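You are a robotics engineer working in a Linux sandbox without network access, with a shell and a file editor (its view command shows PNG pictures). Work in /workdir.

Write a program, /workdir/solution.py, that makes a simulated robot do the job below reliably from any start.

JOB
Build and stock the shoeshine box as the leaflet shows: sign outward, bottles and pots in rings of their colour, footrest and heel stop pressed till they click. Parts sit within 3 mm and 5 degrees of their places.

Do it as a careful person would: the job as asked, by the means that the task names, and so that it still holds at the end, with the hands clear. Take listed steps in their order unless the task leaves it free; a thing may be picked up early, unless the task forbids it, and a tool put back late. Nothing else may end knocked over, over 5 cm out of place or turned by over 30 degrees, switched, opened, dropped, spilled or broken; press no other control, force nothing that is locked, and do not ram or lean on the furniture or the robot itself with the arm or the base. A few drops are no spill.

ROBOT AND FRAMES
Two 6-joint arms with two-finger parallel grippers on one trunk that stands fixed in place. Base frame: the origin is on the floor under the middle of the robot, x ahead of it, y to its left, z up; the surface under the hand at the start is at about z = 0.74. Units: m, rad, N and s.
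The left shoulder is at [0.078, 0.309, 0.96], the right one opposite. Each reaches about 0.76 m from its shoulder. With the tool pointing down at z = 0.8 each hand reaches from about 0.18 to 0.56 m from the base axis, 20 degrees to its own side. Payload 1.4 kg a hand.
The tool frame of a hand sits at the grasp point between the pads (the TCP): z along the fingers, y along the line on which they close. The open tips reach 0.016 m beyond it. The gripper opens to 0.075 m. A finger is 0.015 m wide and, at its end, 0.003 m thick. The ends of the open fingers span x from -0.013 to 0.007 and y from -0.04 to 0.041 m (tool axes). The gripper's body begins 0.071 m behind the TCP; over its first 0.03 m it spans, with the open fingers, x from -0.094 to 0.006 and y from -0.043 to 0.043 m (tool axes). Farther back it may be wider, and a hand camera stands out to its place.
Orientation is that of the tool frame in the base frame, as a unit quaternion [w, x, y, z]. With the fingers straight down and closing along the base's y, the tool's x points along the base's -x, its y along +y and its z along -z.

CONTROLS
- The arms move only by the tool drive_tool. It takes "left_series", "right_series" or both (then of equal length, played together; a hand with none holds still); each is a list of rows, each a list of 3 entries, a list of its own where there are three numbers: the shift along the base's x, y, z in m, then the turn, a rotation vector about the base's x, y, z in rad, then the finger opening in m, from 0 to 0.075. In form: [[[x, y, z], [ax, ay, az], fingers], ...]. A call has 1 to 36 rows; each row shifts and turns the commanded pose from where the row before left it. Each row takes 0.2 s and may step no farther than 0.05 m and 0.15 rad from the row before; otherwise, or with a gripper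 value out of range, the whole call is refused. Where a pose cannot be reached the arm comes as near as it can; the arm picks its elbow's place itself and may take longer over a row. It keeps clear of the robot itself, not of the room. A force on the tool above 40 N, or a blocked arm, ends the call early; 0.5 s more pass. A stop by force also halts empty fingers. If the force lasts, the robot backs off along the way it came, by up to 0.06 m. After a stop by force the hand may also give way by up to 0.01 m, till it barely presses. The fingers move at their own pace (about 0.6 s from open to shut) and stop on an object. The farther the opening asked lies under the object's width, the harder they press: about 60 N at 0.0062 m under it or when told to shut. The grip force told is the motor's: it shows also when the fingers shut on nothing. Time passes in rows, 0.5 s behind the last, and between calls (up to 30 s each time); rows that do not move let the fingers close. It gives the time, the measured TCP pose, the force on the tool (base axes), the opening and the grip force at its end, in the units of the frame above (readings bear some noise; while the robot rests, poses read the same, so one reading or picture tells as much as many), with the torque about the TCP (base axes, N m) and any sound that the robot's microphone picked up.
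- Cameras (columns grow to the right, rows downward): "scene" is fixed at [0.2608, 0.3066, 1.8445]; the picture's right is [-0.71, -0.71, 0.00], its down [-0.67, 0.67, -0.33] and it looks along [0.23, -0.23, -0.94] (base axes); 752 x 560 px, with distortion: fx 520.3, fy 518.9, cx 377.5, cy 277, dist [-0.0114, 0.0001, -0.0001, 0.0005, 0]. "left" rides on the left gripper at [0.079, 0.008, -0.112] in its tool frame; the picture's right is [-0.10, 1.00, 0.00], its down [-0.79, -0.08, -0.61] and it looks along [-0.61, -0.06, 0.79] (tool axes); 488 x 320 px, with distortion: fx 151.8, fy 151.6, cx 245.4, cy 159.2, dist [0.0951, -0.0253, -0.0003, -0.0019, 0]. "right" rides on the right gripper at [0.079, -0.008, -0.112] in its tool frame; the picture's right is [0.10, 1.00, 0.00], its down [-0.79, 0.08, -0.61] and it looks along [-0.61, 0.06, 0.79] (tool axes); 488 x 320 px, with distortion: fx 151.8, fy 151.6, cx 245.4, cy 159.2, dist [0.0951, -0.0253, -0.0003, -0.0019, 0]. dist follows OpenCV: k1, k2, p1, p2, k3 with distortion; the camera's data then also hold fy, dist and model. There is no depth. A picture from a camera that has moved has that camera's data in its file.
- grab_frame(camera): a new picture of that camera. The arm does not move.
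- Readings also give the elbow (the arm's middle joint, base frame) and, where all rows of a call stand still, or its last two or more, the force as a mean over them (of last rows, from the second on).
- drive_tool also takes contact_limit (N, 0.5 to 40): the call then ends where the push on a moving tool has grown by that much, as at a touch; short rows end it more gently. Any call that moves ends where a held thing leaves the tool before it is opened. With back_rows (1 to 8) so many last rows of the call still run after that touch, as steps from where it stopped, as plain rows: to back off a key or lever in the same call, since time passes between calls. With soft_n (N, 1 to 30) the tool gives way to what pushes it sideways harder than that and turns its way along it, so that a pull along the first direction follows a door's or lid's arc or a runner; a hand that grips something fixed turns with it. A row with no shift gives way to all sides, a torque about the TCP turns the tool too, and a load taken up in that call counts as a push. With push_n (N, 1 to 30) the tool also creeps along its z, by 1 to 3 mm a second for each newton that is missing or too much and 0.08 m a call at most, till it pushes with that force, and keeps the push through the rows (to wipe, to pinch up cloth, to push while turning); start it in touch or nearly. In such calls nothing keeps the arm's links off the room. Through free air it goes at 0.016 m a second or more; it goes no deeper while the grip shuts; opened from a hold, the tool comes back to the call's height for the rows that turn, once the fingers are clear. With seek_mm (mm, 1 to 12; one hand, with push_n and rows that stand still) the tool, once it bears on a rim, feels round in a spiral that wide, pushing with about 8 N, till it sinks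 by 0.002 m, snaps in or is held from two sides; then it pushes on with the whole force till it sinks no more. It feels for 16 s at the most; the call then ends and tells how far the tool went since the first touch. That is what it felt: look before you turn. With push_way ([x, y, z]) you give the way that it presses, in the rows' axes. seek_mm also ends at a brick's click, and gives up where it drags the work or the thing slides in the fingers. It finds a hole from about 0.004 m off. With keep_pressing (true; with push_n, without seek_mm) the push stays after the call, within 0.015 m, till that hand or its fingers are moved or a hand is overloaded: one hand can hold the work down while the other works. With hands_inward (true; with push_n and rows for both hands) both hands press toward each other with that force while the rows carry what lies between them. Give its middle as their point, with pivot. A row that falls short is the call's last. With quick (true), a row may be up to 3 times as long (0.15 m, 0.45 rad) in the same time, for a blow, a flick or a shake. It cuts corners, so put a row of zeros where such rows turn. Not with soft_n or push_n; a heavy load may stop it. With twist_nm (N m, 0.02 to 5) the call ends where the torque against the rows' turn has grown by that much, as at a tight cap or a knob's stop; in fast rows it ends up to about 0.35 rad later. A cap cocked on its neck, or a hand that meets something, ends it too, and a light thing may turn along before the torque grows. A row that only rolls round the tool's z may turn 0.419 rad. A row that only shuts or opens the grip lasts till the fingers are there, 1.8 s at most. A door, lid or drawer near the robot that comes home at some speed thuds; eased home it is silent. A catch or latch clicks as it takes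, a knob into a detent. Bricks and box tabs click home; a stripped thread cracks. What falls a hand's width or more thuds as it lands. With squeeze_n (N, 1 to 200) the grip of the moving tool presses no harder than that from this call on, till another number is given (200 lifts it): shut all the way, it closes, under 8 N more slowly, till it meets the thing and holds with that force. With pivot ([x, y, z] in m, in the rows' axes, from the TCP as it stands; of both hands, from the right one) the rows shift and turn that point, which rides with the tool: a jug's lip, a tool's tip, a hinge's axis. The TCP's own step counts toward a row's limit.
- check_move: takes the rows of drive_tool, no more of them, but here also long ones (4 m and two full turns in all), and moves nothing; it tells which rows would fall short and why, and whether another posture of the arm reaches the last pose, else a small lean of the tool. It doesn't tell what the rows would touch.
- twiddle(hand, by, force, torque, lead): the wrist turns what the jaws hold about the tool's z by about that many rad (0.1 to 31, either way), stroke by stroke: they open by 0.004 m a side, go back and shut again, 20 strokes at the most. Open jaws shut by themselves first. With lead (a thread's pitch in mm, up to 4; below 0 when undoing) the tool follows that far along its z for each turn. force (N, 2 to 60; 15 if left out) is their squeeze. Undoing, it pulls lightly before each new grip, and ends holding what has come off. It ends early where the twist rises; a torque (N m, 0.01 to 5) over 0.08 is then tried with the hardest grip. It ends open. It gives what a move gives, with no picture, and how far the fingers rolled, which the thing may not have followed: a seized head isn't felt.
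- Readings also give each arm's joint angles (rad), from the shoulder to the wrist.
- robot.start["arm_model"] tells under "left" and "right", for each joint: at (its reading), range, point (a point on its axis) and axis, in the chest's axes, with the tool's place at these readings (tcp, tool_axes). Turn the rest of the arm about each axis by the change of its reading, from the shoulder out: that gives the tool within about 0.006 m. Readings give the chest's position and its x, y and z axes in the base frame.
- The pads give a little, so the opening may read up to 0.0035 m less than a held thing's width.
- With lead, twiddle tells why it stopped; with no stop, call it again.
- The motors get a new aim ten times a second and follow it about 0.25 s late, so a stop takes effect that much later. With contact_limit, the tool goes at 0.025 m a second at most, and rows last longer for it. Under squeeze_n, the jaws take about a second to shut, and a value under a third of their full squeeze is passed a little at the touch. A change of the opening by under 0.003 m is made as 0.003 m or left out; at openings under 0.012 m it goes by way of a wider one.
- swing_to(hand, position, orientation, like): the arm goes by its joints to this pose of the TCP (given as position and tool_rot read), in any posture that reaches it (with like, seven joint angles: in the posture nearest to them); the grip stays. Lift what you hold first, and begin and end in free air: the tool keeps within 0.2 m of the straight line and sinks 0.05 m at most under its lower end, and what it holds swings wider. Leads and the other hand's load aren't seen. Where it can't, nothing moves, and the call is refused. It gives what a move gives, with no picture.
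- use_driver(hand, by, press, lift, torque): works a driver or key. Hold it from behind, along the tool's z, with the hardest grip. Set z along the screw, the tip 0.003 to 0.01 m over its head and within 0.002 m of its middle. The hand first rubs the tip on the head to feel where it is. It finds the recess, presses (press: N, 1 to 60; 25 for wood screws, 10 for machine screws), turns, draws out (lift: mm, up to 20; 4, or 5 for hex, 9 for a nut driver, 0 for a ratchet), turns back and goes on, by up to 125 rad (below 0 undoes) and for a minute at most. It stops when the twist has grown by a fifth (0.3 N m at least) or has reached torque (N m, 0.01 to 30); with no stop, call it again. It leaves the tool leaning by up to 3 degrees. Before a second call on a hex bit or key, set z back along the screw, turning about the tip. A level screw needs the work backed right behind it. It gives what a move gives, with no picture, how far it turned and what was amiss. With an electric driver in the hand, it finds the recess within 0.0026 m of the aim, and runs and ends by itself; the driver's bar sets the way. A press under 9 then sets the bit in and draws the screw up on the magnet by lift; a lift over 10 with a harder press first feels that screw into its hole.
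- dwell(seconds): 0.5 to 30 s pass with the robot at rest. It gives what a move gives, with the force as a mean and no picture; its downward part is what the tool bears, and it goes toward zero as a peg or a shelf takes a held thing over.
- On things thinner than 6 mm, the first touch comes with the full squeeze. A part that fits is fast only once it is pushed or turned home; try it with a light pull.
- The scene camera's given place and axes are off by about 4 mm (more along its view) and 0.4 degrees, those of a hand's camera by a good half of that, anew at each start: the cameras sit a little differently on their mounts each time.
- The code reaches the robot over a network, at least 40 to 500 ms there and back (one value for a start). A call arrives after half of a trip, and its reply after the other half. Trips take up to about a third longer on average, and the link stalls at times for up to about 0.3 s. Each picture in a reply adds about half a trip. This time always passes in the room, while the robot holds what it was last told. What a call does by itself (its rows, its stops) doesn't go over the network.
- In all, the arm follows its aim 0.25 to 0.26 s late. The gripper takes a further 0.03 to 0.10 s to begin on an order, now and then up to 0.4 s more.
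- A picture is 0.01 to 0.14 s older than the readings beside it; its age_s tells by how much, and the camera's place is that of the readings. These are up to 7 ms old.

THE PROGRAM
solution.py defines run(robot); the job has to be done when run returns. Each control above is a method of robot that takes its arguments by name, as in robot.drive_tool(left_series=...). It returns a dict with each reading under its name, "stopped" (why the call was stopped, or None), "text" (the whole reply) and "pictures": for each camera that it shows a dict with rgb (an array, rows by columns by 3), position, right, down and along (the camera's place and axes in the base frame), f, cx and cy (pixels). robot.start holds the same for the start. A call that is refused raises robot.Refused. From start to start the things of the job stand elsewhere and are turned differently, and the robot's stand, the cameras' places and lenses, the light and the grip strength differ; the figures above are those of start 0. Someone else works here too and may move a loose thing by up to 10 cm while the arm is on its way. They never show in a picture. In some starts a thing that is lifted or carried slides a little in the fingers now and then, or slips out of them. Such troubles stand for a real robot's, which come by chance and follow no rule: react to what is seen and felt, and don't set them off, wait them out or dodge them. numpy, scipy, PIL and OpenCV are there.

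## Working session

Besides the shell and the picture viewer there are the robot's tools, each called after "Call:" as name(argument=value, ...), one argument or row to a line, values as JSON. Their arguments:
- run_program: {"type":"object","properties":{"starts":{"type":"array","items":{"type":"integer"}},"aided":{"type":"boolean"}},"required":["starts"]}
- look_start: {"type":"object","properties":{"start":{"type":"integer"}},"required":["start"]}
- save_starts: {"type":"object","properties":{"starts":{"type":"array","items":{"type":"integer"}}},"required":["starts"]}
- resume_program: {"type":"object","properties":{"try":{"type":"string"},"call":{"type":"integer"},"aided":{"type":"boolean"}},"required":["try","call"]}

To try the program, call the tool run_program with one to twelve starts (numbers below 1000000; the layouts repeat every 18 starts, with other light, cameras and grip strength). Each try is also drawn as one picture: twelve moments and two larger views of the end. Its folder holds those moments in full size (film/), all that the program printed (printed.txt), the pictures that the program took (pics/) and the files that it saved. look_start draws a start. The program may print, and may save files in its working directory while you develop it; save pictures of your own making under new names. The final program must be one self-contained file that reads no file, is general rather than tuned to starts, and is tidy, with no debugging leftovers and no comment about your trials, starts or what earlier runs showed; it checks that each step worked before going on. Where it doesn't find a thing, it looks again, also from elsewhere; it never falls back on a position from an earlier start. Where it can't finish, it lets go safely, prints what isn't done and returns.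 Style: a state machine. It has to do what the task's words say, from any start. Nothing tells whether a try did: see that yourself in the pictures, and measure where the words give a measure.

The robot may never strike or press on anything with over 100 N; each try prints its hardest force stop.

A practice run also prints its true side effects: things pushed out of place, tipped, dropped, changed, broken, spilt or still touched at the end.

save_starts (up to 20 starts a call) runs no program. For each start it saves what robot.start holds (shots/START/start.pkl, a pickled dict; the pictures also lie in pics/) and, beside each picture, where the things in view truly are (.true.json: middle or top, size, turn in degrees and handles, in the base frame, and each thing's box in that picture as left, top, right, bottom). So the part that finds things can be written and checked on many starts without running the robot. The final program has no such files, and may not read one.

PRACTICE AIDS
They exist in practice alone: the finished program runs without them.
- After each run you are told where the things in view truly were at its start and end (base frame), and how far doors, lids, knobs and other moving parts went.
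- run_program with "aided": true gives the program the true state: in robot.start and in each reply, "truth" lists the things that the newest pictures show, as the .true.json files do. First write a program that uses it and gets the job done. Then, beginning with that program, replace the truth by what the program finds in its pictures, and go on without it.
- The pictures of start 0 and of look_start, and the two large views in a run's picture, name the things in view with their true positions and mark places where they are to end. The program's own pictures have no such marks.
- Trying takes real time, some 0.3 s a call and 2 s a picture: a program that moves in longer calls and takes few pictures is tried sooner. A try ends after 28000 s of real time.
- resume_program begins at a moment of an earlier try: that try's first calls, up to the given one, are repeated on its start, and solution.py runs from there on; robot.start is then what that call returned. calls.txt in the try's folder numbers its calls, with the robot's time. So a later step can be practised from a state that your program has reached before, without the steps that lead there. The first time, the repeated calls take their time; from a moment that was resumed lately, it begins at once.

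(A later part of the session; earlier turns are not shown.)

```bash
cd /workdir && cat src/80_pilot* src/70_planner* src/55_kinds*
```

```text
# ------------------------------------------------------------------------------ moving

TRAVEL_SPEED, RISING_SPEED, SINKING_SPEED = 0.2, 0.09, 0.06
HEADROOM = 16 * MM
ARMS_APART = 30 * MM
TUCKED_UP = np.array([0, -0.3, -0.2, -1.1, 0, 0])
# Postures as (swing toward the other arm in degrees, reach, pitch in degrees).
PARKED = {"left": (-35, 0.22, 5), "right": (0, 0.22, 5)}
LOOKOUTS = {"right": [(55, 0.39, 8), (30, 0.25, 0), (15, 0.46, 15), (0, 0.39, 6)],
            "left": [(-10, 0.27, 0), (-10, 0.43, 10), (30, 0.46, 15), (38, 0.33, 0)]}


def high_posture(arm, swing, reach, pitch):
    swing = -arm.sign * swing * DEG
    place = arm.stand.local[:3, 3] + (reach * np.cos(swing), reach * np.sin(swing), 0.02)
    return np.clip(arm.solve(hand_pose(place, swing, pitch * DEG)), JOINT_LOW, JOINT_HIGH)


def paced(arm, postures, speed):
    """The way through these postures, resampled to one posture for each row."""
    steps = np.maximum(norm(np.diff(arm.tool(postures)[:, :3, 3], axis=0)) / (ROW_TIME * speed),
                       norm(np.diff(postures, axis=0)) / 0.14)
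    way = np.r_[0, np.cumsum(steps)]
    rows = np.linspace(0, way[-1], int(np.ceil(way[-1] - 1e-3)) + 1)[1:]
    return np.transpose([np.interp(rows, way, angles) for angles in postures.T])


class Pilot:
    """Takes the arms from posture to posture, clear of the things and of each other."""

    def __init__(self, world):
        self.world = world

    def other(self, arm):
        return self.world.arms[arm is self.world.arms[0]]

    @staticmethod
    def _cloud(arm, postures):
        points = arm.points(postures, arm.gap)
        if arm.held:
            load = apply(arm.tool(postures) @ arm.held.local, arm.held.shape.skin)
            points = np.concatenate([points, load], -2)
        return points

    def meets_other(self, arm, postures, bay=None):
        """For each posture, whether it comes too close to the other arm, as it is or in a bay."""
        other = self.other(arm)
        tree = KDTree(self._cloud(other, other.posture if bay is None else bay).reshape(-1, 3)[::3])
        distances = tree.query(self._cloud(arm, postures)[:, ::5],
                               distance_upper_bound=ARMS_APART)[0]
        return np.isfinite(distances).any(axis=1)

    def _lifts(self, arm, line, relief, level):
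        """How far each posture has to be raised to pass over the obstacles, or None."""
        lifts = np.zeros(len(line))
        for _ in range(5):
            raised = arm.raised(line, lifts)
            lacking = relief.depth(self._cloud(arm, raised), level).max(axis=1) + HEADROOM
            if lacking.max() < 3 * MM:
                return lifts if arm.self_clearance(raised[1:-1]).min() > 0.075 else None
            lifts = maximum_filter1d(np.clip(lifts + np.maximum(lacking, 0), 0, 0.3), 3)
            lifts = np.minimum(np.maximum.accumulate(lifts),
                               np.maximum.accumulate(lifts[::-1])[::-1])
        return None

    def _routes(self, arm, goal, relief):
        """Yields the rows of ways straight up, across and straight down to a posture."""
        start = np.clip(arm.posture, JOINT_LOW, JOINT_HIGH)
        middle = (start + goal) / 2
        vias = (middle, np.r_[start[0], goal[1:]], np.r_[goal[0], start[1:]],
                np.r_[high_posture(arm, 15, 0.33, 10)[:5], middle[5]])
        for level, via in itertools.product((5, 4, 3, 2), vias):
            line = paced(arm, np.array([start, via, goal]), TRAVEL_SPEED / 2)
            line = np.vstack([start, start, line, goal])
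            lifts = self._lifts(arm, line, relief, level)
            if lifts is not None:
                up, down = (arm.raised(np.tile(end, (12, 1)), np.linspace(0, lift, 12))
                            for end, lift in ((start, lifts[0]), (goal, lifts[-1])))
                yield np.vstack([start, paced(arm, up, RISING_SPEED),
                                 paced(arm, arm.raised(line, lifts), TRAVEL_SPEED),
                                 paced(arm, down[::-1], SINKING_SPEED)])

    def _route(self, arm, goal, relief, choices):
        """Of the first few ways, the one that meets the other arm least, or None."""
        return min(itertools.islice(self._routes(arm, goal, relief), choices), default=None,
                   key=lambda path: self.meets_other(arm, path).sum())

    def make_room(self, arm, postures):
        other = self.other(arm)
        bays = (other.posture, high_posture(other, *PARKED[other.side]))
        self._withdraw(other, next((bay for bay in bays
                                    if not self.meets_other(arm, postures, bay).any()), TUCKED_UP))

    def travel(self, arm, goal, insist=True):
        path = self._route(arm, goal, Relief(self.world, arm.held), 1 if insist else 3)
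        if path is None:
            raise Mishap(f"there is no free way for the {arm.side} arm")
        if insist:
            self.make_room(arm, path)
        arm.follow(path)

    def _withdraw(self, arm, bay):
        if norm(bay - arm.posture) > 0.1:
            self.travel(arm, bay, insist=False)

    def park(self, arm):
        self._withdraw(arm, high_posture(arm, *PARKED[arm.side]))

    def glide(self, arm, goal, speed=SINKING_SPEED, free=True):
        """Goes straight to a tool pose nearby."""
        path = np.clip(arm.line(goal, speed), JOINT_LOW, JOINT_HIGH)
        self.make_room(arm, path[-1:])
        arm.follow(path, free)

    def let_down(self, arm):
        """Lowers what the arm holds onto whatever lies under it, and opens the fingers."""
        relief = Relief(self.world, arm.held)
        drop = min(relief.depth(self._cloud(arm, arm.posture), 0).max(), 0)
        self.glide(arm, shifted(arm.pose, drop * EZ), free=False)
        arm.set_fingers(widest_opening(arm, relief), rows=3)

    def look_around(self, arm, shift=0):
        """Yields views of the table from high up, swung by shift degrees."""
        for swing, reach, pitch in LOOKOUTS[arm.side]:
            self.travel(arm, high_posture(arm, swing + shift, reach, pitch))
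            yield self.world.look(arm)
        self.park(arm)
        yield self.world.look(arm)

    def _vantages(self, arm, target, worth, relief):
        """Free postures whose camera points at the target, the most promising first."""
        aims = grid(np.arange(-180, 180, 15), np.arange(-10, 61, 10), (-35, 0, 35), (4, 18),
                    (0.15, 0.19, 0.24, 0.3, 0.38))
        yaw, pitch, aside, ahead = aims[:, :4].T * DEG
        tools = np.tile(np.eye(4), (len(aims), 1, 1))
        tools[:, :3, :3] = rot(np.outer(yaw, EZ)) @ rot(np.outer(-pitch, EY)) @ FINGERS_DOWN[:3, :3]
        rays = unit(np.c_[-np.tan(ahead), np.tan(aside), np.ones(len(aims))]) * aims[:, 4:]
        tools[:, :3, 3] = target - apply(tools, (arm.camera.local[:3, 3] + rays)[:, None])[:, 0]
        postures = arm.solve(tools)
        eyes = (tools @ arm.camera.local)[:, :3, 3]
        value = (worth(eyes) * (arm.leeway(postures) > 0.08) * (arm.self_clearance(postures) > 0.09)
                 / (1 + 0.06 * norm(postures - arm.posture) + 0.1 * abs(aside)))
        order = np.argsort(-value)[:np.count_nonzero(value > 0)]
        other = self.other(arm)
        bay = other.raised(np.tile(other.posture, (5, 1)), np.arange(-40, 121, 40) * MM)
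        for first in range(0, len(order), 400):
            best = order[first:first + 400]
            depth = relief.depth(arm.points(postures[best], arm.gap)).max(axis=1)
            best = best[(depth < -HEADROOM) & ~self.meets_other(arm, postures[best], bay)]
            yield from zip(value[best], eyes[best], postures[best])

    def watch(self, arms, thing, points, worth):
        """Brings one of the arms to where its camera sees these points of a thing best."""
        relief, points = Relief(self.world), apply(thing.pose, points)
        options = []
        for arm in arms:
            bodies = self.world.bodies() + self.other(arm).bodies()
            vantages = self._vantages(arm, points.mean(axis=0), worth, relief)
            for value, eye, posture in itertools.islice(vantages, 80):
                seen = in_sight(eye, points + 4 * MM * unit(eye - points), bodies, 0)
                options.append((value * seen.mean(), arm, posture))
        for value, arm, posture in sorted(options, key=lambda option: -option[0])[:12]:
            path = self._route(arm, posture, relief, 3)
            if value > 0 and path is not None and not self.meets_other(arm, path)[2:].any():
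                trace("watch", arm.side, thing.name, posture, value) #DEV
                arm.follow(path)
                return self.world.look(arm)
        return None


# ---------------------------------------------------------------------------- planning

CELL = 2 * MM
MAP_CORNER, MAP_SIZE = np.array([-0.2, -0.9], np.float32), (660, 950)
MARGINS = np.array([0, 2, 4, 8, 14, 24]) * MM
TIGHTNESS = np.array([np.inf, 12.0, 5.0, 2.0, 0.7, 0.2, 0.0])
TRUNK = [cuboid((-190, 166), (-450, 450), (700, 861)), drum(50, (-20, 0, 855), (-20, 0, 1900)),
         *[drum(55, (60, y, 855), (60, y, 1000)) for y in (-300, 300)]]
PICK_PLAY, PLACE_PLAY = 20 * MM, 8 * MM
HOVER = 12 * MM
FRAME_SHIFT = 42 * MM
HOP_COST = 9.0
# Ways to take a part, as (degrees by which the fingers tilt it as they close, play, cost).
TAKES = [(lean, play, cost + abs(lean) ** 3 / 40)
         for play, cost, leans in ((PICK_PLAY, 0, (4, 7, 10, 13, 15)), (10 * MM, 3, (7, 13)))
         for lean in (0, *leans, *np.negative(leans))]


class Relief:
    """The heights of all obstacles over the table, widened by each of the margins."""

    def __init__(self, world, *but, extra=()):
        heights = np.full(MAP_SIZE, 2.0, np.float32)
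        (_, right), (far, left) = self._cells(world.table + [(0, 0), (0, 0.05)])
        heights[:far, right:left] = TABLE_Z
        for solids, place in [(TRUNK, np.eye(4)), *world.bodies(*but), *extra]:
            for solid in solids:
                self._stamp(heights, solid, place)
        self.levels = [heights]
        for step in np.diff(MARGINS):
            disc = cv2.getStructuringElement(cv2.MORPH_ELLIPSE, (2 * round(step / CELL) + 1,) * 2)
            self.levels.append(cv2.dilate(self.levels[-1], disc))

    @staticmethod
    def _cells(points):
        cells = ((points[..., :2] - MAP_CORNER) / CELL + 0.5).astype(np.int32)
        return np.clip(cells, 0, np.array(MAP_SIZE, np.int32) - 1)

    def _stamp(self, heights, solid, place):
        corners = apply(place, solid.corners)
        cells = self._cells(corners)
        mask = np.zeros(np.ptp(cells, axis=0) + 1, np.uint8)
        cv2.fillConvexPoly(mask, cv2.convexHull((cells - cells.min(axis=0))[:, ::-1].copy()), 1)
        cells = np.argwhere(mask) + cells.min(axis=0)
        planes = solid.planes @ inverse(place)
        planes = planes[planes[:, 2] > 0.3]
        tops = -((cells * CELL + MAP_CORNER) @ planes[:, :2].T + planes[:, 3]) / planes[:, 2]
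        np.maximum.at(heights, tuple(cells.T), tops.min(axis=1, initial=corners[:, 2].max()))

    def depth(self, points, level=-1):
        """How far the points lie under the tops of the widened obstacles."""
        cells = self._cells(points)
        return self.levels[level][cells[..., 0], cells[..., 1]] - points[..., 2]

    def tightness(self, clouds):
        """For each cloud of points a cost that grows as it comes closer to an obstacle."""
        kept = np.full(len(clouds), len(MARGINS))
        owners, chosen = np.nonzero(self.depth(clouds) > -0.5 * MM)
        points = clouds[owners, chosen]
        for level in reversed(range(len(MARGINS))):
            hit = self.depth(points, level) > -0.5 * MM
            owners, points = owners[hit], points[hit]
            kept[owners] = level
        return TIGHTNESS[kept]


@dataclasses.dataclass
class Spot:
    """A place for a part, and how far the part has to slide straight up to leave it."""

    pose: np.ndarray
    depth: float = 0.0


@dataclasses.dataclass(eq=False)
class Hop:
    """One arm takes a thing by a grasp and brings it to a spot."""

    thing: Thing
    arm: Arm
    tool: np.ndarray
    lean: float
    width: float
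    opening: float
    spot: Spot
    final: bool
    cost: float
    choice: tuple

    @property
    def grip(self):
        return self.thing.tipped(self.lean) @ self.tool


def strain(arm, tools, depth, least_leeway=0.04):
    """A cost for tool poses that lean, or near which the arm is hard to steer."""
    angles = arm.solve(np.array([tools, shifted(tools, (depth + HOVER) * EZ)]))
    leeway = arm.leeway(angles)
    cost = (3 * np.exp(-np.maximum(leeway, 0) / 0.08) + 0.3 * angles[..., 4] ** 2
            + 20 * np.minimum(angles[..., 2] + 0.7, 0) ** 2 + 0.15 * angles[..., 5] ** 2
            + 2 * (1 + tools[..., 2, 2]))
    fit = (leeway > least_leeway) & (tools[..., 2, 2] < -0.1) & (abs(tools[..., 2, 1]) < 0.26)
    return np.where(fit, cost, np.inf).max(axis=0)


def stances(arm, kind, grasps, spot, relief, play, **limits):
    """The costs of holding a part at a spot, for each of its symmetries and each grasp."""
    tools = spot.pose @ kind.symmetries[:, None] @ grasps["tool"]
    cost = strain(arm, tools, spot.depth, **limits)
    for width in np.unique(grasps["width"]):
        chosen = np.isfinite(cost) & (grasps["width"] == width)
        if chosen.any():
            angles = arm.solve(tools[chosen])
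            cost[chosen] += (relief.tightness(arm.points(angles, width + play))
                             + np.where(arm.self_clearance(angles) < 0.085, np.inf, 0))
    return cost


def holding(arm, spot, relief):
    """The cost of bringing a part to a spot as it is held, and the best symmetry for it."""
    kind, grasp = arm.held.kind, np.array([(inverse(arm.held.local), arm.gap, 0, 0)], GRASP)
    just_over = Spot(shifted(spot.pose, 3 * MM * EZ), spot.depth)
    costs = stances(arm, kind, grasp, just_over, relief, PLACE_PLAY / 2, least_leeway=-0.02)
    return costs.min(), kind.symmetries[costs.argmin()]


def widest_opening(arm, relief):
    """How far the fingers can open where they are."""
    openings = np.minimum(arm.gap + np.linspace(PICK_PLAY, PLACE_PLAY, 4) + MM, FULL_OPENING)
    return next((opening for opening in openings
                 if relief.tightness(arm.points(arm.posture[None], opening)) < 3), openings[-1])


def better_place(world, frame, steps):
    """A place near by where the frame is much easier to build on, or None."""
    def trouble(place, step):
        part = world.things[step.name]
        tools = place @ step.seat @ part.kind.symmetries[:, None] @ part.kind.grasps["tool"]
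        arms = sorted(world.arms, key=lambda arm: norm(arm.stand.pose[:3, 3] - part.middle))
        near, far = (strain(arm, tools, step.depth * MM, 0.2).min() for arm in arms)
        return min(near, far + HOP_COST, 3 * HOP_COST)

    def cost(place):
        return (sum(trouble(place, step) for step in steps)
                + norm(twist_between(frame.pose, place).reshape(2, 3)) @ (HOP_COST / 0.06, 5))

    steps = [step for step in steps if world.things[step.name].kind.folds < ROUND]
    relief = Relief(world, *world.family(frame))
    places = [nudged(frame.home, np.r_[shift, yaw * DEG * EZ])
              for shift in compass(12) * FRAME_SHIFT for yaw in range(-20, 21, 10)]
    best = min((place for place in places
                if relief.depth(apply(place, frame.shape.skin), 4).max() < 2 * MM),
               key=cost, default=frame.pose)
    return Spot(best) if cost(best) < cost(frame.pose) else None


def free_spots(world, kind, relief):
    """Places spread over the table where a part can be set down for a new grasp."""
    centres = grid(np.arange(0.24, 0.67, 0.02), np.arange(-0.42, 0.6, 0.02), [TABLE_Z])
    for rest in kind.rests:
        rest = shifted(rest, -apply(rest, kind.shape.middle)[0] * (1, 1, 0))
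        footprint = apply(rest, kind.shape.skin) * (1, 1, 0)
        yaws, count = (1, 30) if kind.folds == ROUND and rest[2, 2] > 0.99 else (12, 18)
        for yaw in np.arange(yaws) * 30 * DEG:
            points = centres[:, None] + apply(turned(EZ, yaw), footprint)
            free = centres[((relief.depth(points) < MM) & world.over_table(points, 0.03)).all(1)]
            apart = 1 - norm(free - (0.4, 0, TABLE_Z))
            for _ in range(min(len(free), count)):
                centre = free[np.argmax(apart)]
                apart = np.minimum(apart, norm(free - centre))
                yield Spot(pose(centre) @ turned(EZ, yaw) @ rest)


def grasp_costs(world, kind, spot, relief, play):
    """The costs by arm, symmetry and grasp."""
    return kind.grasps["cost"] / 2 + np.array(
        [stances(arm, kind, kind.grasps, spot, relief, play) for arm in world.arms])


def taking_costs(world, thing, relief):
    return np.array([grasp_costs(world, thing.kind, Spot(thing.tipped(lean)), relief, play)
                     + np.where(abs(lean) > thing.kind.grasps["lean"], np.inf, cost)
                     for lean, play, cost in TAKES])


def gets_hemmed_in(world, thing, coming):
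    """Whether a thing will be much harder to take once these bodies are there."""
    now, later = (taking_costs(world, thing, Relief(world, thing, extra=extra)).min()
                  for extra in ((), coming))
    return later > now + HOP_COST


def plan_hop(world, thing, goal, shunned=0, coming=()):
    """The first hop of the best way to a spot, or None.  Coming bodies have to be there first."""
    kind, relief = thing.kind, Relief(world, thing, extra=coming)
    takes = taking_costs(world, thing, Relief(world, thing))
    taking = takes.min(axis=(0, 2)) + shunned
    spots, onward = [goal], np.zeros(1)
    leaving = grasp_costs(world, kind, goal, relief, PLACE_PLAY).min(axis=1)[None]
    if coming or (taking + leaving).min() > HOP_COST + taking.min() + leaving.min():
        spots += free_spots(world, kind, relief)
        leaving = np.array([*leaving, *(grasp_costs(world, kind, spot, relief, PICK_PLAY).min(1)
                                        for spot in spots[1:])])
        between = np.array([(each + leaving).min(axis=(1, 2)) for each in leaving]) + HOP_COST
        onward = np.r_[0, between[1:, 0]]
        for _ in range(2):
            onward = np.minimum(onward, (between + onward).min(axis=1))
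        onward[0] = np.inf if coming else 0
    total = taking + leaving + onward[:, None, None]
    spot, arm, grasp = np.unravel_index(np.argmin(total), total.shape)
    thing.dbg=(taking.min(1),leaving[0].min(1),taking[arm,grasp],leaving[spot,arm,grasp],spot) #DEV
    if not np.isfinite(total.min()):
        return None
    take, symmetry = divmod(np.argmin(takes[:, arm, :, grasp]), kind.folds)
    (lean, play, _), (tool, width, *_) = TAKES[take], kind.grasps[grasp]
    return Hop(thing, world.arms[arm], kind.symmetries[symmetry] @ tool, lean, width,
               min(width + play, FULL_OPENING), spots[spot], spot == 0, total.min(), (arm, grasp))


# ------------------------------------------------------------------------------- parts

ROUND = 24
GRASP = np.dtype([("tool", float, (4, 4)), ("width", float), ("cost", float), ("lean", float)])


def pinches(point, width, pitches, yaws=(0,), cost=0.0, pad=3, turn=np.eye(3), most_lean=13):
    """Grasps that put the spot of the pads which lies `pad` mm beyond the TCP on a point."""
    return [(pose(np.array(point) * MM, turn) @ hand_pose((0, 0, 0), yaw * DEG, pitch * DEG)
             @ pose(-pad * MM * EZ), width * MM, cost, most_lean)
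            for yaw in yaws for pitch in pitches]


class Kind:
    """What the parts of one sort share.  Turned by 1 / folds of a turn, a part is the same."""

    def __init__(self, shape, folds, weight=0.0, grasps=(), rests=((0, 0, 0),), height=0):
        self.shape, self.folds, self.weight = shape, folds, weight
        self.grasps = np.array([grasp for grasp in grasps if not PALM[0].holds_any(
            apply(inverse(grasp[0]), shape.skin), 3 * MM)], GRASP)
        self.symmetries = np.array([turned(EZ, 2 * np.pi * i / folds) for i in range(folds)])
        turns = [turned(np.array(rest), DEG) for rest in rests]
        self.rests = [shifted(turn, (height * MM - apply(turn, shape.corners)[:, 2].min()) * EZ)
                      for turn in turns]


def round_kind(shape, weight, *grips):
    """Each grip is given as (height, width, spot of the pads, cost)."""
    grasps = [grasp for height, width, pad, cost in grips for grasp in
              pinches((0, 0, height), width, range(-120, 121, 10), cost=cost, pad=pad)]
    return Kind(shape, ROUND, weight, grasps, [(0, 0, 0), (0, 90, 0)])


def panel_kind(name):
    """A panel is best held so that one of its ends lies under the hand's camera.  A hand that
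    has to lean takes it with the very fingertips, as a full grip would wedge it in the rack."""
    offsets = ({0: 0.0, 20: 0.3, -15: 0.3, -27: 0.6, -37: 1.0} if "end" in name
               else {42: 0.0, 62: 0.6, 10: 2.0})
    grasps = []
    for (offset, cost), (sign, yaw) in itertools.product(offsets.items(), ((-1, 0), (1, 180))):
        grasps += pinches((sign * offset, 0, 32), 6, range(-30, 51, 10), [yaw], cost, most_lean=7)
        grasps += pinches((sign * offset, 0, 37), 6, (25, 40), [yaw], cost + 12, 16, most_lean=15)
    return Kind(panel_shape(name), 1 if "sign" in name else 2, 0.3, grasps)


def frame_kind():
    """The frame is only ever slid over the table, by one of its posts."""
    return Kind(frame_shape(), 2, 0.0, [grasp for x in (-118, 118) for grasp in
                                        pinches((x, -70, 42), 24, range(-20, 31, 10), (0, 180))])


def heel_stop_kind():
    """Held by its ends it can be stood up; held by its back and its pin it can be shifted."""
    grasps = (pinches((0, 0, PIN_LENGTH + 8), 40, range(-140, 141, 5), pad=13.3)
              + pinches((0, 0, 12), 24, range(40, 141, 10), (0, 180), 1.5, 13.3,
                        rot(90 * DEG * EX)))
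    return Kind(heel_stop_shape(), 2, 0.1, grasps, [(0, 90, 0), (0, 180, 0)])


def deck_kind():
    """The fingers reach into two of the wells."""
    grasps = []
    for colour, cost in (("white", 0.0), ("black", 3.0)):
        pot, bottle = np.array(POT_WELLS["red"]), np.array(BOTTLE_WELLS[colour])
        across = unit(pot - bottle)
        rims = np.array([pot - 18.5 * across, bottle + 13 * across])
        yaw = np.arctan2(-across[0], across[1]) / DEG
        grasps += pinches((*rims.mean(axis=0), 4), norm(rims[0] - rims[1]), range(-20, 46, 5),
                          [yaw, yaw + 180], cost, pad=6)
    return Kind(deck_shape(), 1, 1.6, grasps, height=16)


def bar_kind(shape, folds, weight, height, *grips, **options):
    """Each grip is given as (place along the part, width, cost)."""
    grasps = [grasp for x, width, cost in grips for grasp in
              pinches((x, 0, height), width, range(-30, 51, 10), (0, 180), cost, pad=8)]
    return Kind(shape, folds, weight, grasps, **options)


def catalogue():
    """All things, in the order in which they are looked for."""
    end_panel = panel_kind("end panel")
    pillar = round_kind(pillar_shape(), 0.2, (56, 24, 3, 0), (60, 24, 10, 0.7))
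    dauber = round_kind(dauber_shape(), 0.2, (84, 16, 3, 0), (48, 25, 10, 0.7))
    return {
        "frame": frame_kind(),
        "deck": deck_kind(),
        "battens": Kind(battens_shape(), 2),
        "full rack": Kind(rack_shape(RACK_SLOTS), 1),
        "rack": Kind(rack_shape(), 2),
        **{name: end_panel if "end" in name else panel_kind(name) for name in RACK_SLOTS},
        "leaflet": Kind(leaflet_shape(), 1, rests=[(60, 0, 0)]),
        "footrest": bar_kind(footrest_shape(), 1, 1.2, 12, (0, 52, 0), (-25, 50, 1), (25, 54, 1),
                             (-60, 47, 6), (-88, 45, 12), (86, 47, 12)),
        **{colour + " pot": round_kind(pot_shape(colour), 0.6, (67, 40, 3, 0), (66, 40, 10, 1),
                                       (50, 40, 3, 1)) for colour in POT_WELLS},
        "brush": bar_kind(brush_shape(), 2, 0.4, 23, (0, 31, 0), (-15, 31, 0.2), (15, 31, 0.2),
                          (-28, 31, 0.6), (28, 31, 0.6)),
        **{colour + " bottle": round_kind(bottle_shape(colour), 0.5, (90, 22, 3, 0),
                                          (62, 30, 9, 0.3)) for colour in BOTTLE_WELLS},
        "pillar 1": pillar, "pillar 2": pillar, "dauber 1": dauber, "dauber 2": dauber,
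        "block": Kind(block_shape(), 2),
        "heel stop": heel_stop_kind()}


@dataclasses.dataclass(frozen=True)
class Step:
    """A part's picture in the leaflet, its seat, and how far it slides down to it, in mm."""

    number: int
    name: str
    place: tuple
    depth: float
    guide: str = "frame"
    yaw: float = 0.0
    clicks: bool = False
    leans: bool = False

    @property
    def seat(self):
        return pose(np.array(self.place) * MM) @ turned(EZ, self.yaw * DEG)


WELL_DEPTH = DECK_TOP - BASE_TOP
STEPS = [
    Step(2, "sign panel", (0, -70, BASE_TOP), 42),
    Step(2, "long panel", (0, 70, BASE_TOP), 42),
    Step(3, "end panel 1", (-118, 0, BASE_TOP), 42, yaw=90),
    Step(3, "end panel 2", (118, 0, BASE_TOP), 42, yaw=90),
    Step(4, "deck", (0, 0, POST_TOP), ROD_TOP - POST_TOP),
    *[Step(5, colour + " pot", (*well, BASE_TOP), WELL_DEPTH, "deck")
      for colour, well in POT_WELLS.items()],
    *[Step(6, colour + " bottle", (*well, BASE_TOP), WELL_DEPTH, "deck")
      for colour, well in BOTTLE_WELLS.items()],
    Step(7, "dauber 1", (*DAUBER_WELLS[0], BASE_TOP), WELL_DEPTH, "deck", leans=True),
    Step(7, "dauber 2", (*DAUBER_WELLS[1], BASE_TOP), WELL_DEPTH, "deck", leans=True),
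    Step(8, "brush", (0, 0, DECK_TOP - RECESS_DEPTH), RECESS_DEPTH, "deck"),
    Step(9, "pillar 1", (-ROD_X, 0, DECK_TOP), ROD_TOP - DECK_TOP),
    Step(9, "pillar 2", (ROD_X, 0, DECK_TOP), ROD_TOP - DECK_TOP),
    Step(10, "footrest", (0, 0, DECK_TOP + 70), ROD_TOP - DECK_TOP - 70, clicks=True),
    Step(11, "heel stop", (HEEL_HOLE_X, 0, DECK_TOP + 88 - PIN_LENGTH), PIN_LENGTH, "footrest",
         clicks=True),
]
```

```bash
cd /workdir && cat src/50_arm.py src/40_belief.py
```

```text
# -------------------------------------------------------------------------------- arms

# The joints are swing, shoulder, elbow, wrist pitch, wrist tilt and roll.  With all at zero
# the upper arm stands upright, the forearm points ahead and the fingers point down.
JOINT_AXES = np.array([EZ, EY, EY, EY, EX, EZ])
LINK_ENDS = np.array([(20, 0, 0), (0, 0, 264), (245, 0, 60), (0, 0, -74), (0, 0, 0),
                      (-44, 0, -166.4)]) * MM
JOINT_LOW = np.array([-2.0, -1.4, -1.0, -3.0, -1.25, -1.99])
JOINT_HIGH = np.array([2.0, 1.9, 1.35, -0.10, 1.25, 1.99])
STIFFNESS = np.array([80.0, 80.0, 80.0, 10.0, 10.0, 10.0])
# How far the command has to lead a joint to beat its friction, and how much more per m of lever.
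FRICTION_LEAD = np.array([8.5, 6.0, 8.5, 19.5, 16.5, 15.5]) * 1e-3
LOAD_LEAD = np.array([0, 63, 31, 30, 0, 0]) * 1e-3
LEAD_DOUBT = np.array([1.3, 2.0, 2.5, 3.8, 2.0, 2.0]) * 1e-3
SHOULDER, WRIST = np.eye(6)[1], np.eye(6)[3:5]
# For each joint: zero error, sag, gear error, and a rest that varies with posture.
USUAL_ERRORS = np.outer([0, 1, 0, 0], [0, -1, 0, -4, -6, 0]) * DEG
ERROR_SPREADS = np.array([[2.0] * 6, [0, 1, 1.5, 3, 3, 0], [0.2] * 6, [0.12] * 6]) * DEG
USUAL_LEAN, STAND_DOUBT = turned(EY, -0.8 * DEG), spread((8, 2.5, 2.5), (0.2, 0.4, 0))
FINGERS_DOWN = pose(turn=np.diag([-1.0, 1.0, -1.0]))
FULL_OPENING = 0.075
ROW_TIME, ROW_DIGITS = 0.2, 4


class Mishap(Exception):
    """Something did not go as planned."""


def cuboid(xs, ys, zs):
    return Solid(grid(xs, ys, zs) * MM)


def drum(radius, start, end):
    start, end = np.array(start, float), np.array(end, float)
    ring = compass(12) @ np.linalg.svd([end - start])[2][::-1] * radius
    return Solid(np.r_[start + ring, end + ring] * MM)


def finger_solids(sign):
    """Slabs between cross sections, each given as (z, least x, thickness)."""
    sections = [(16, -6, 3), (0, -16, 4.5), (-20, -34, 10), (-40, -57, 18), (-56, -95, 25),
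                (-68, -97, 26)]
    corners = [np.array([(x, 0, z), (x, sign * thick, z), (-6, sign * thick, z),
                         (6, sign * 0.8 * thick, z), (6, 0, z)]) for z, x, thick in sections]
    return [Solid(np.r_[a, b] * MM) for a, b in zip(corners, corners[1:])]


PALM = [cuboid((-93, 6), (-51, 51), (-78, -67)), cuboid((-93, 0), (-40, 40), (-106, -78)),
        drum(32, (-44, 0, -100), (-44, 0, -197))]


def hand_pose(place, yaw=0.0, pitch=0.0):
    """Fingers down, then pitched away from the hand's camera and swung about the vertical."""
    return pose(place) @ turned(EZ, yaw) @ turned(EY, -pitch) @ FINGERS_DOWN


class Chain:
    """The kinematics of one arm on its stand."""

    def __init__(self, stand):
        self.stand = stand

    def frames(self, angles):
        """The frames of the six links and of the tool, for any array of postures."""
        angles = np.asarray(angles)
        frames = np.tile(np.eye(4), (*angles.shape[:-1], 7, 1, 1))
        turns = rot((angles[..., None] * JOINT_AXES).reshape(-1, 3)).reshape(*angles.shape, 3, 3)
        turn, place = self.stand.local[:3, :3], self.stand.local[:3, 3]
        for joint, end in enumerate(LINK_ENDS):
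            turn = turn @ turns[..., joint, :, :]
            frames[..., joint, :3, :3], frames[..., joint, :3, 3] = turn, place
            place = place + turn @ end
        frames[..., 6, :3, :3], frames[..., 6, :3, 3] = turn @ FINGERS_DOWN[:3, :3], place
        return frames

    def tool(self, angles):
        return self.frames(angles)[..., 6, :, :]

    def rates(self, angles, point):
        """How each joint shifts a point that rides on the tool, and how it turns the tool."""
        frames = self.frames(angles)[..., :6, :, :]
        axes = (frames[..., :3, :3] @ JOINT_AXES[..., None])[..., 0]
        levers = np.asarray(point)[..., None, :] - frames[..., :3, 3]
        return np.swapaxes(np.concatenate([np.cross(axes, levers), axes], -1), -1, -2)

    def solve(self, poses):
        """The postures for tool poses.  Out of reach, the elbow comes out past its limit."""
        poses = inverse(self.stand.local) @ poses
        turn = poses[..., :3, :3] @ FINGERS_DOWN[:3, :3]
        wrist = poses[..., :3, 3] - turn @ LINK_ENDS[5]
        swing = np.arctan2(wrist[..., 1], wrist[..., 0])
        cos, sin = np.cos(swing)[..., None], np.sin(swing)[..., None]
        ahead = cos * turn[..., 0, :] + sin * turn[..., 1, :]
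        aside = cos * turn[..., 1, :] - sin * turn[..., 0, :]
        pitch = np.arctan2(ahead[..., 2], turn[..., 2, 2])
        out = norm(wrist[..., :2]) - LINK_ENDS[0, 0] - LINK_ENDS[3, 2] * np.sin(pitch)
        up = wrist[..., 2] - LINK_ENDS[3, 2] * np.cos(pitch)
        upper, fore = norm(LINK_ENDS[1:3])
        bend = np.arccos(np.clip((out ** 2 + up ** 2 - upper ** 2 - fore ** 2)
                                 / (2 * upper * fore), -1, 1))
        shoulder = np.arctan2(out, up) - np.arctan2(fore * np.sin(bend),
                                                    upper + fore * np.cos(bend))
        elbow = bend - np.arctan2(LINK_ENDS[2, 0], LINK_ENDS[2, 2])
        return np.stack([swing, shoulder, elbow, pitch - shoulder - elbow,
                         -np.arcsin(np.clip(aside[..., 2], -1, 1)),
                         np.arctan2(aside[..., 0], aside[..., 1])], -1)

    def raised(self, angles, heights):
        """The postures with the tool higher up, pitched as little as reach demands."""
        tools = shifted(self.tool(angles), np.outer(heights, EZ))
        sideways = np.c_[-np.sin(angles[:, 0]), np.cos(angles[:, 0]), np.zeros(len(angles))]
        pitches = np.arange(-40, 71) * DEG
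        tools = np.repeat(tools[:, None], len(pitches), axis=1)
        turns = rot((-pitches[:, None] * sideways[:, None]).reshape(-1, 3))
        tools[..., :3, :3] = turns.reshape(len(angles), -1, 3, 3) @ tools[..., :3, :3]
        options = self.solve(tools)
        lacking = np.maximum(0, np.minimum(0.03, self.leeway(angles))[:, None] - 1e-6
                             - self.leeway(options))
        best = options[np.arange(len(angles)), np.argmin(30 * lacking + abs(pitches), axis=1)]
        return np.clip(best, JOINT_LOW, JOINT_HIGH)

    @staticmethod
    def leeway(angles):
        return np.minimum(angles - JOINT_LOW, JOINT_HIGH - angles).min(axis=-1)


class Limb(Chain):
    """The bulk of one arm."""

    def __init__(self, stand, sign):
        super().__init__(stand)
        self.sign = sign
        self.link_solids = {
            1: [cuboid((-42, 42), (-50, 50), (-45, 305))],
            2: [drum(42, (-30, 0, 20), (275, 0, 65))],
            3: [drum(31, (35, 0, -74), (97, 0, -74)), cuboid((-30, 75), (-32, 32), (-45, 25))]}
        self.camera_mount = [drum(5, (-15, 0, -128), (79, sign * 8, -128)),
                             drum(18, (83, sign * 8 - 15, -127), (83, sign * 8 + 15, -127))]
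        self.fingers = {side: finger_solids(side) for side in (-1, 1)}
        skins = {side: skin(solids, 8 * MM) for side, solids in self.fingers.items()}
        skins[0] = skin(PALM + self.camera_mount, 10 * MM)
        self.hand_skin = np.vstack(list(skins.values()))
        self.hand_sides = np.repeat(list(skins), [len(points) for points in skins.values()])
        self.link_skins = {link: skin(self.link_solids[link], 25 * MM) for link in (2, 3)}

    def points(self, angles, gap):
        """Points that cover the hand and the forearm, for each posture."""
        frames = self.frames(angles).astype(np.float32)
        hand = self.hand_skin + np.outer(self.hand_sides * gap / 2, EY)
        return np.concatenate([apply(frames[..., link, :, :], points.astype(np.float32))
                               for link, points in {6: hand, **self.link_skins}.items()], -2)

    def self_clearance(self, angles):
        """How far the hand's camera stays from the middle lines of its own arm."""
        frames = self.frames(angles)
        camera = apply(frames[..., 6, :, :], self.camera_mount[1].middle[None])
        starts, links = frames[..., 1:3, :3, 3], np.diff(frames[..., 1:4, :3, 3], axis=-2)
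        share = np.clip(dot(camera - starts, links) / dot(links, links), 0, 1)
        return norm(camera - starts - links * share[..., None]).min(axis=-1)


class Arm(Limb):
    """Drives one arm and learns how it differs from its readings and its commands."""

    def __init__(self, robot, side, ground):
        sign = 1 if side == "left" else -1
        foot = pose(np.round(robot.start["chest position"], 3) + (0.06, sign * 0.3, 0))
        super().__init__(Node(ground, foot @ USUAL_LEAN, STAND_DOUBT), sign)
        self.as_read = Chain(Node(ground, foot, spread(0, 0)))
        self.robot, self.side, self.belief = robot, side, ground.belief
        self.errors = USUAL_ERRORS.copy()
        self.slot = self.belief.enrol(self, np.diag(ERROR_SPREADS.ravel() ** 2))
        # For each joint: how the band of commands in which friction holds it is shifted, widened.
        self.band = np.zeros((6, 2))
        self.band_doubt = np.eye(2) * LEAD_DOUBT[:, None, None] ** 2
        self.held = None
        self.clicked = False
        self.reply = robot.start
        self.opening = self.gap
        self.command = self._read_tool()
        self.angles = self.as_read.solve(self.command)
        self.pose = self.command
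        self.camera = Node(self, camera_pose(robot.start["pictures"][side]), spread(2.5, 0.25))

    @property
    def gap(self):
        return float(np.clip(self.reply[self.side + "_finger_gap"], 0, FULL_OPENING))

    @property
    def posture(self):
        return self.angles + self._offsets(self.angles + self.errors[0])

    def _read_tool(self):
        w, x, y, z = self.reply[self.side + "_tool_rot"]
        return pose(self.reply[self.side + "_position"],
                    Rotation.from_quat([x, y, z, w]).as_matrix())

    def _levers(self, angles):
        """The gripper's lever arm about each joint."""
        middle = apply(self.tool(angles), np.array([(-0.04, 0, -0.11)]))[..., 0, :]
        return self.rates(angles, middle)[..., 2, :]

    def _features(self, angles):
        return np.stack(np.broadcast_arrays(1.0, self._levers(angles), angles, 1.0), -2)

    def _offsets(self, angles):
        return (self._features(angles) * self.errors).sum(axis=-2)

    def correct(self, step):
        self.errors += step.reshape(self.errors.shape)
        self.pose = self.tool(self.posture)

    def jacobian(self, point):
        rates = self.rates(self.posture, point)
        own = np.hstack([rates * feature for feature in self._features(self.posture)])
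        return self.stand.jacobian(point) + self.belief.rows(self, own)

    def _read_angles(self):
        """The posture that agrees best with the readings of tool, elbow and joints."""
        chain = self.as_read
        angles = chain.solve(self._read_tool())
        elbow, tip = chain.frames(angles)[[2, 6], :3, 3]
        motors = np.delete(self.reply[self.side + "_joint angles"], 2)
        motors = (motors - np.pi / 2 * np.array([0, 0, 1, 1, 1, 0])) * (
            -self.sign, 1, 1, 1, self.sign, self.sign)
        slopes = np.r_[chain.rates(angles, tip),
                       chain.rates(angles, elbow)[:3] * (1, 1, 0, 0, 0, 0), np.eye(6)]
        misses = np.r_[np.zeros(6), self.reply[self.side + "_elbow"] - elbow, motors - angles]
        weights = np.repeat([8, 1, 4, 1, 1], 3)
        return angles + np.linalg.lstsq(slopes * weights[:, None], misses * weights)[0]

    def note(self, reply):
        """Takes in new readings."""
        self.reply = reply
        angles = self._read_angles()
        keep = np.ones_like(self.errors)
        keep[-1] = np.exp(-norm(angles - self.angles) / 0.6 - 0.03)
        self.angles = angles
        self.belief.loosen(self, np.diag(((1 - keep ** 2) * ERROR_SPREADS ** 2).ravel()),
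                           keep.ravel())
        self.correct(self.errors * (keep - 1))

    def bodies(self, with_camera=True):
        frames = self.frames(self.posture)
        return ([(solids, frames[link]) for link, solids in self.link_solids.items()]
                + [(PALM + self.camera_mount * with_camera, self.pose)]
                + [(solids, self.pose @ pose(side * self.gap / 2 * EY))
                   for side, solids in self.fingers.items()])

    def _lead(self, angles, force, point=None):
        """How far the command has to lie ahead of the joints to exert this upward force."""
        point = self.tool(angles)[..., :3, 3] if point is None else point
        return self.rates(angles, point)[..., 2, :] * force / STIFFNESS

    def _neutral(self, angles):
        """The command under which the joints rest where they are."""
        weight = self.held.kind.weight if self.held else 0.0
        return angles + self.band[:, 0] + self._lead(angles, weight + SHOULDER)

    def _send(self, commands, openings=None):
        """Plays postures as rows, at least one row for each."""
        rows = []
        openings = np.broadcast_to(self.opening if openings is None else openings, len(commands))
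        for goal, opening in zip(self.as_read.tool(commands), openings):
            twist = twist_between(self.command, goal)
            count = int(max(norm(twist[:3]) / 0.049, norm(twist[3:]) / 0.148)) + 1
            row = np.round(twist / count, ROW_DIGITS)
            rows += [[*row.reshape(2, 3).tolist(), float(opening)]] * count
            self.command, self.opening = nudged(self.command, count * row), opening
        for first in range(0, len(rows), 36):
            series = {self.side + "_series": rows[first:first + 36]}
            self.note(self.robot.drive_tool(**series))
            self.clicked |= any(word in str(self.reply.get("heard")) for word in ("click", "snap"))
            if self.reply["stopped"]:
                self.command = self._read_tool()
                raise Mishap(self.reply["stopped"])
            if "out of reach" in self.reply["text"]:
                self._reset_command()
                raise Mishap(f"the {self.side} arm fell short")

    def _reset_command(self):
        """Makes the commanded pose known again, by sending the arm to where it is."""
        self.command = self._read_tool()
        position, orientation, like = (list(self.reply[f"{self.side}_{name}"])
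                                       for name in ("position", "tool_rot", "joint angles"))
        self.note(self.robot.swing_to(hand=self.side, position=position, orientation=orientation,
                                      like=like))

    def _jitter(self):
        """The covariance of where the joints stop, around where they were sent."""
        inverse_rates = np.linalg.pinv(self.rates(self.angles, self.pose[:3, 3]), 1e-3)
        return inverse_rates @ spread(0.35, 0.08) @ inverse_rates.T + np.diag(0.8 * LEAD_DOUBT) ** 2

    def _learn_band(self, lag, ways, travel):
        keep = np.exp(-(norm(travel) + 0.1) / np.array([1.0, 12.0]))
        lag = lag + self.band[:, 0] * (1 - keep[0])
        self.band *= keep
        self.band_doubt *= np.outer(keep, keep)
        self.band_doubt += np.diag(1 - keep ** 2) * LEAD_DOUBT[:, None, None] ** 2
        jitter = np.diag(self._jitter())
        lag = lag + 0.7 * np.sqrt(jitter) * ways * (ways * travel < 0.3 * ways * (travel + lag))
        slopes = np.c_[abs(ways), ways]
        cross = dot(self.band_doubt, slopes[:, None])
        gain = cross / (dot(cross, slopes) + jitter)[:, None]
        self.band_doubt -= gain[:, :, None] * cross[:, None]
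        self.band += gain * np.clip(lag, -0.015, 0.015)[:, None]

    def _drive(self, path, free):
        """Goes through these readings, leading each joint by what its friction takes."""
        start = self.angles
        steps = np.diff(path, axis=0, prepend=[start])
        ways = np.sign(steps) * (abs(steps) > 1e-4)
        leads = ways * (FRICTION_LEAD + LOAD_LEAD * abs(self._levers(path)) + self.band[:, 1])
        rest = self._neutral(path[-1])
        self._send(np.vstack([self._neutral(start) + 0.7 * leads[0], self._neutral(path) + leads,
                              *[rest + leads[-1]] * 3, rest]))
        if free:
            self._learn_band(path[-1] - self.angles, ways[-1], self.angles - start)

    def follow(self, postures, free=True):
        self._drive(postures - self._offsets(postures), free)

    def step(self, goal, point, weights):
        """A small step toward a true pose, with only those joints that are worth it."""
        rates = weights @ self.rates(self.posture, point)
        error, jitter = rates @ (self.solve(goal) - self.posture), self._jitter()
        options = []
        for used in itertools.product((0, 1), repeat=6):
            part = rates * used
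            step = np.linalg.lstsq(part, error)[0]
            cost = norm(error - part @ step) ** 2 + 0.5 * np.trace(part @ jitter @ part.T)
            options.append((cost + 0.15 * sum(used), step))
        return min(options, key=lambda option: option[0])[1]

    def adjust(self, goal, point, weights, free=True):
        step = self.step(goal, point, weights)
        path = np.linspace(self.angles, self.angles + step, int(abs(step).max() / 0.012) + 2)
        if step.any():
            self._drive(path[1:], free)
        return step.any()

    def _shoulder_turn(self, angles, rise, point):
        return SHOULDER * rise / self.rates(angles, apply(self.tool(angles), point)[0])[2, 1]

    def lifted(self, tool, rise, point):
        """The tool pose from which a nod brings the tool down to the given one."""
        angles = self.solve(tool)
        return self.tool(angles + self._shoulder_turn(angles, rise, point))

    def after_nod(self, point):
        """Turns an error of pose into what is left of it after a nod to the right height."""
        nod = self.rates(self.posture, point)[:, 1]
        result = np.eye(6)
        result[:, 2] = -nod / nod[2]
        return result

    def nod(self, rise, point):
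        """Raises or lowers a point on the tool by the shoulder alone, which keeps its aim best."""
        goal = self.angles + self._shoulder_turn(self.posture, rise, point)
        self._drive(np.linspace(self.angles, goal, int(abs(rise) / (5 * MM)) + 2)[1:], False)

    def feel_way(self, early, goal, sways):
        """Goes slowly past one pose to another, swaying ever wider so as to find an opening."""
        share = np.linspace(0, 1, 31)[1:, None]
        early, goal = self.solve(np.array([early, goal]))
        waves = (1 + share) * np.sin(np.pi * share * (5, 7)[:len(sways)])
        self._drive(self.angles + np.sqrt(share) * (early - self.posture) + share * (goal - early)
                    + waves @ sways, False)

    def strength(self, point):
        """The hardest press through a point that does not wind the wrist up too far."""
        return 0.4 / abs(self._lead(self.posture, 1.0, point)).max()

    def press(self, force, point):
        """Presses down through a point for a moment."""
        forces = np.r_[np.arange(4, force, 4), [force] * 3, np.arange(force, 0, -6), 0]
        self._send(self._neutral(self.angles)
                   + np.outer(-forces, self._lead(self.posture, 1.0, point)))

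    def line(self, goal, speed):
        """The postures along a straight way to a true tool pose, one for each row."""
        twist = twist_between(self.pose, goal)
        count = int(max(norm(twist[:3]), 0.15 * norm(twist[3:])) / (0.2 * speed)) + 1
        return self.solve(np.array([nudged(self.pose, twist * (i + 1) / count)
                                    for i in range(count)]))

    def set_fingers(self, opening, rows=1):
        openings = np.linspace(self.gap, opening, rows + 1)[1:]
        self._send([self._neutral(self.angles)] * rows, openings)

    def holds(self, width):
        return 0.75 * width - 2.5 * MM < self.gap < width + 5 * MM


# ------------------------------------------------------------------------------ belief

def spread(shift_mm, turn_deg):
    """The covariance of a pose with these standard deviations."""
    return np.diag(np.r_[np.broadcast_to(shift_mm, 3) * MM,
                         np.broadcast_to(turn_deg, 3) * DEG] ** 2)


def tolerances(shift_mm, turn_deg):
    """Weights that measure a shift and a turn in these units."""
    return np.sqrt(np.linalg.inv(spread(shift_mm, turn_deg)))


def both(turn):
    return block_diag(turn, turn)


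class Belief:
    """One Kalman filter over the errors of all places, of the cameras and of the arms."""

    def __init__(self):
        self.covariance = np.zeros((0, 0))
        self.members = []

    def enrol(self, member, covariance):
        first = len(self.covariance)
        self.covariance = block_diag(self.covariance, covariance)
        self.members.append(member)
        return slice(first, len(self.covariance))

    def rows(self, member, block):
        result = np.zeros((len(block), len(self.covariance)))
        result[:, member.slot] = block
        return result

    def doubt(self, jacobian):
        return jacobian @ self.covariance @ jacobian.T

    def update(self, jacobian, information, pull):
        cross = self.covariance @ jacobian.T
        gain = cross @ np.linalg.inv(np.eye(len(pull)) + information @ jacobian @ cross)
        self.covariance -= gain @ information @ cross.T
        self.covariance = (self.covariance + self.covariance.T) / 2
        step = gain @ pull
        for member in self.members:
            member.correct(step[member.slot])

    def rewrite(self, member, rows, noise):
        """Makes the member's errors a mix of all present errors, plus noise."""
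        cross = rows @ self.covariance
        self.covariance[member.slot], self.covariance[:, member.slot] = cross, cross.T
        self.covariance[member.slot, member.slot] = cross @ rows.T + noise

    def loosen(self, member, noise, keep=1.0):
        self.rewrite(member, self.rows(member, np.eye(len(noise)) * keep), noise)


class Ground:
    """The base frame, as the root that things and cameras hang on."""

    pose = np.eye(4)

    def __init__(self, belief):
        self.belief = belief

    def jacobian(self, point):
        return np.zeros((6, len(self.belief.covariance)))


class Node:
    """Something with an uncertain pose on its parent."""

    def __init__(self, parent, place, covariance):
        self.belief, self.parent = parent.belief, parent
        self.local = inverse(parent.pose) @ place
        self.slot = self.belief.enrol(self, covariance)

    @property
    def pose(self):
        return self.parent.pose @ self.local

    def correct(self, step):
        self.local = nudged(self.local, step)

    def jacobian(self, point):
        """How all errors shift a point that rides on the node, and how they turn the node."""
        own = both(self.parent.pose[:3, :3])
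        own[:3, 3:] = np.cross(own[3:, 3:].T, point - self.pose[:3, 3]).T
        return self.parent.jacobian(point) + self.belief.rows(self, own)

    def against(self, other):
        """How all errors move the node as seen from the other one."""
        origin = self.pose[:3, 3]
        return self.jacobian(origin) - other.jacobian(origin)

    def shake(self, point, covariance):
        """Adds doubt of shifts along the parent's axes, and of turns about a point."""
        lever = np.eye(6)
        lever[:3, 3:] = np.cross(self.local[:3, 3] - apply(inverse(self.parent.pose), point),
                                 np.eye(3))
        self.belief.loosen(self, lever @ covariance @ lever.T)

    def attach(self, parent):
        """Hangs the node on another parent without moving it."""
        rows = both(parent.pose[:3, :3].T) @ self.against(parent)
        self.local, self.parent = inverse(parent.pose) @ self.pose, parent
        self.belief.rewrite(self, rows, np.zeros((6, 6)))

    def reset(self, parent, place, covariance):
        self.local, self.parent = inverse(parent.pose) @ place, parent
        self.belief.loosen(self, covariance, keep=0.0)
```

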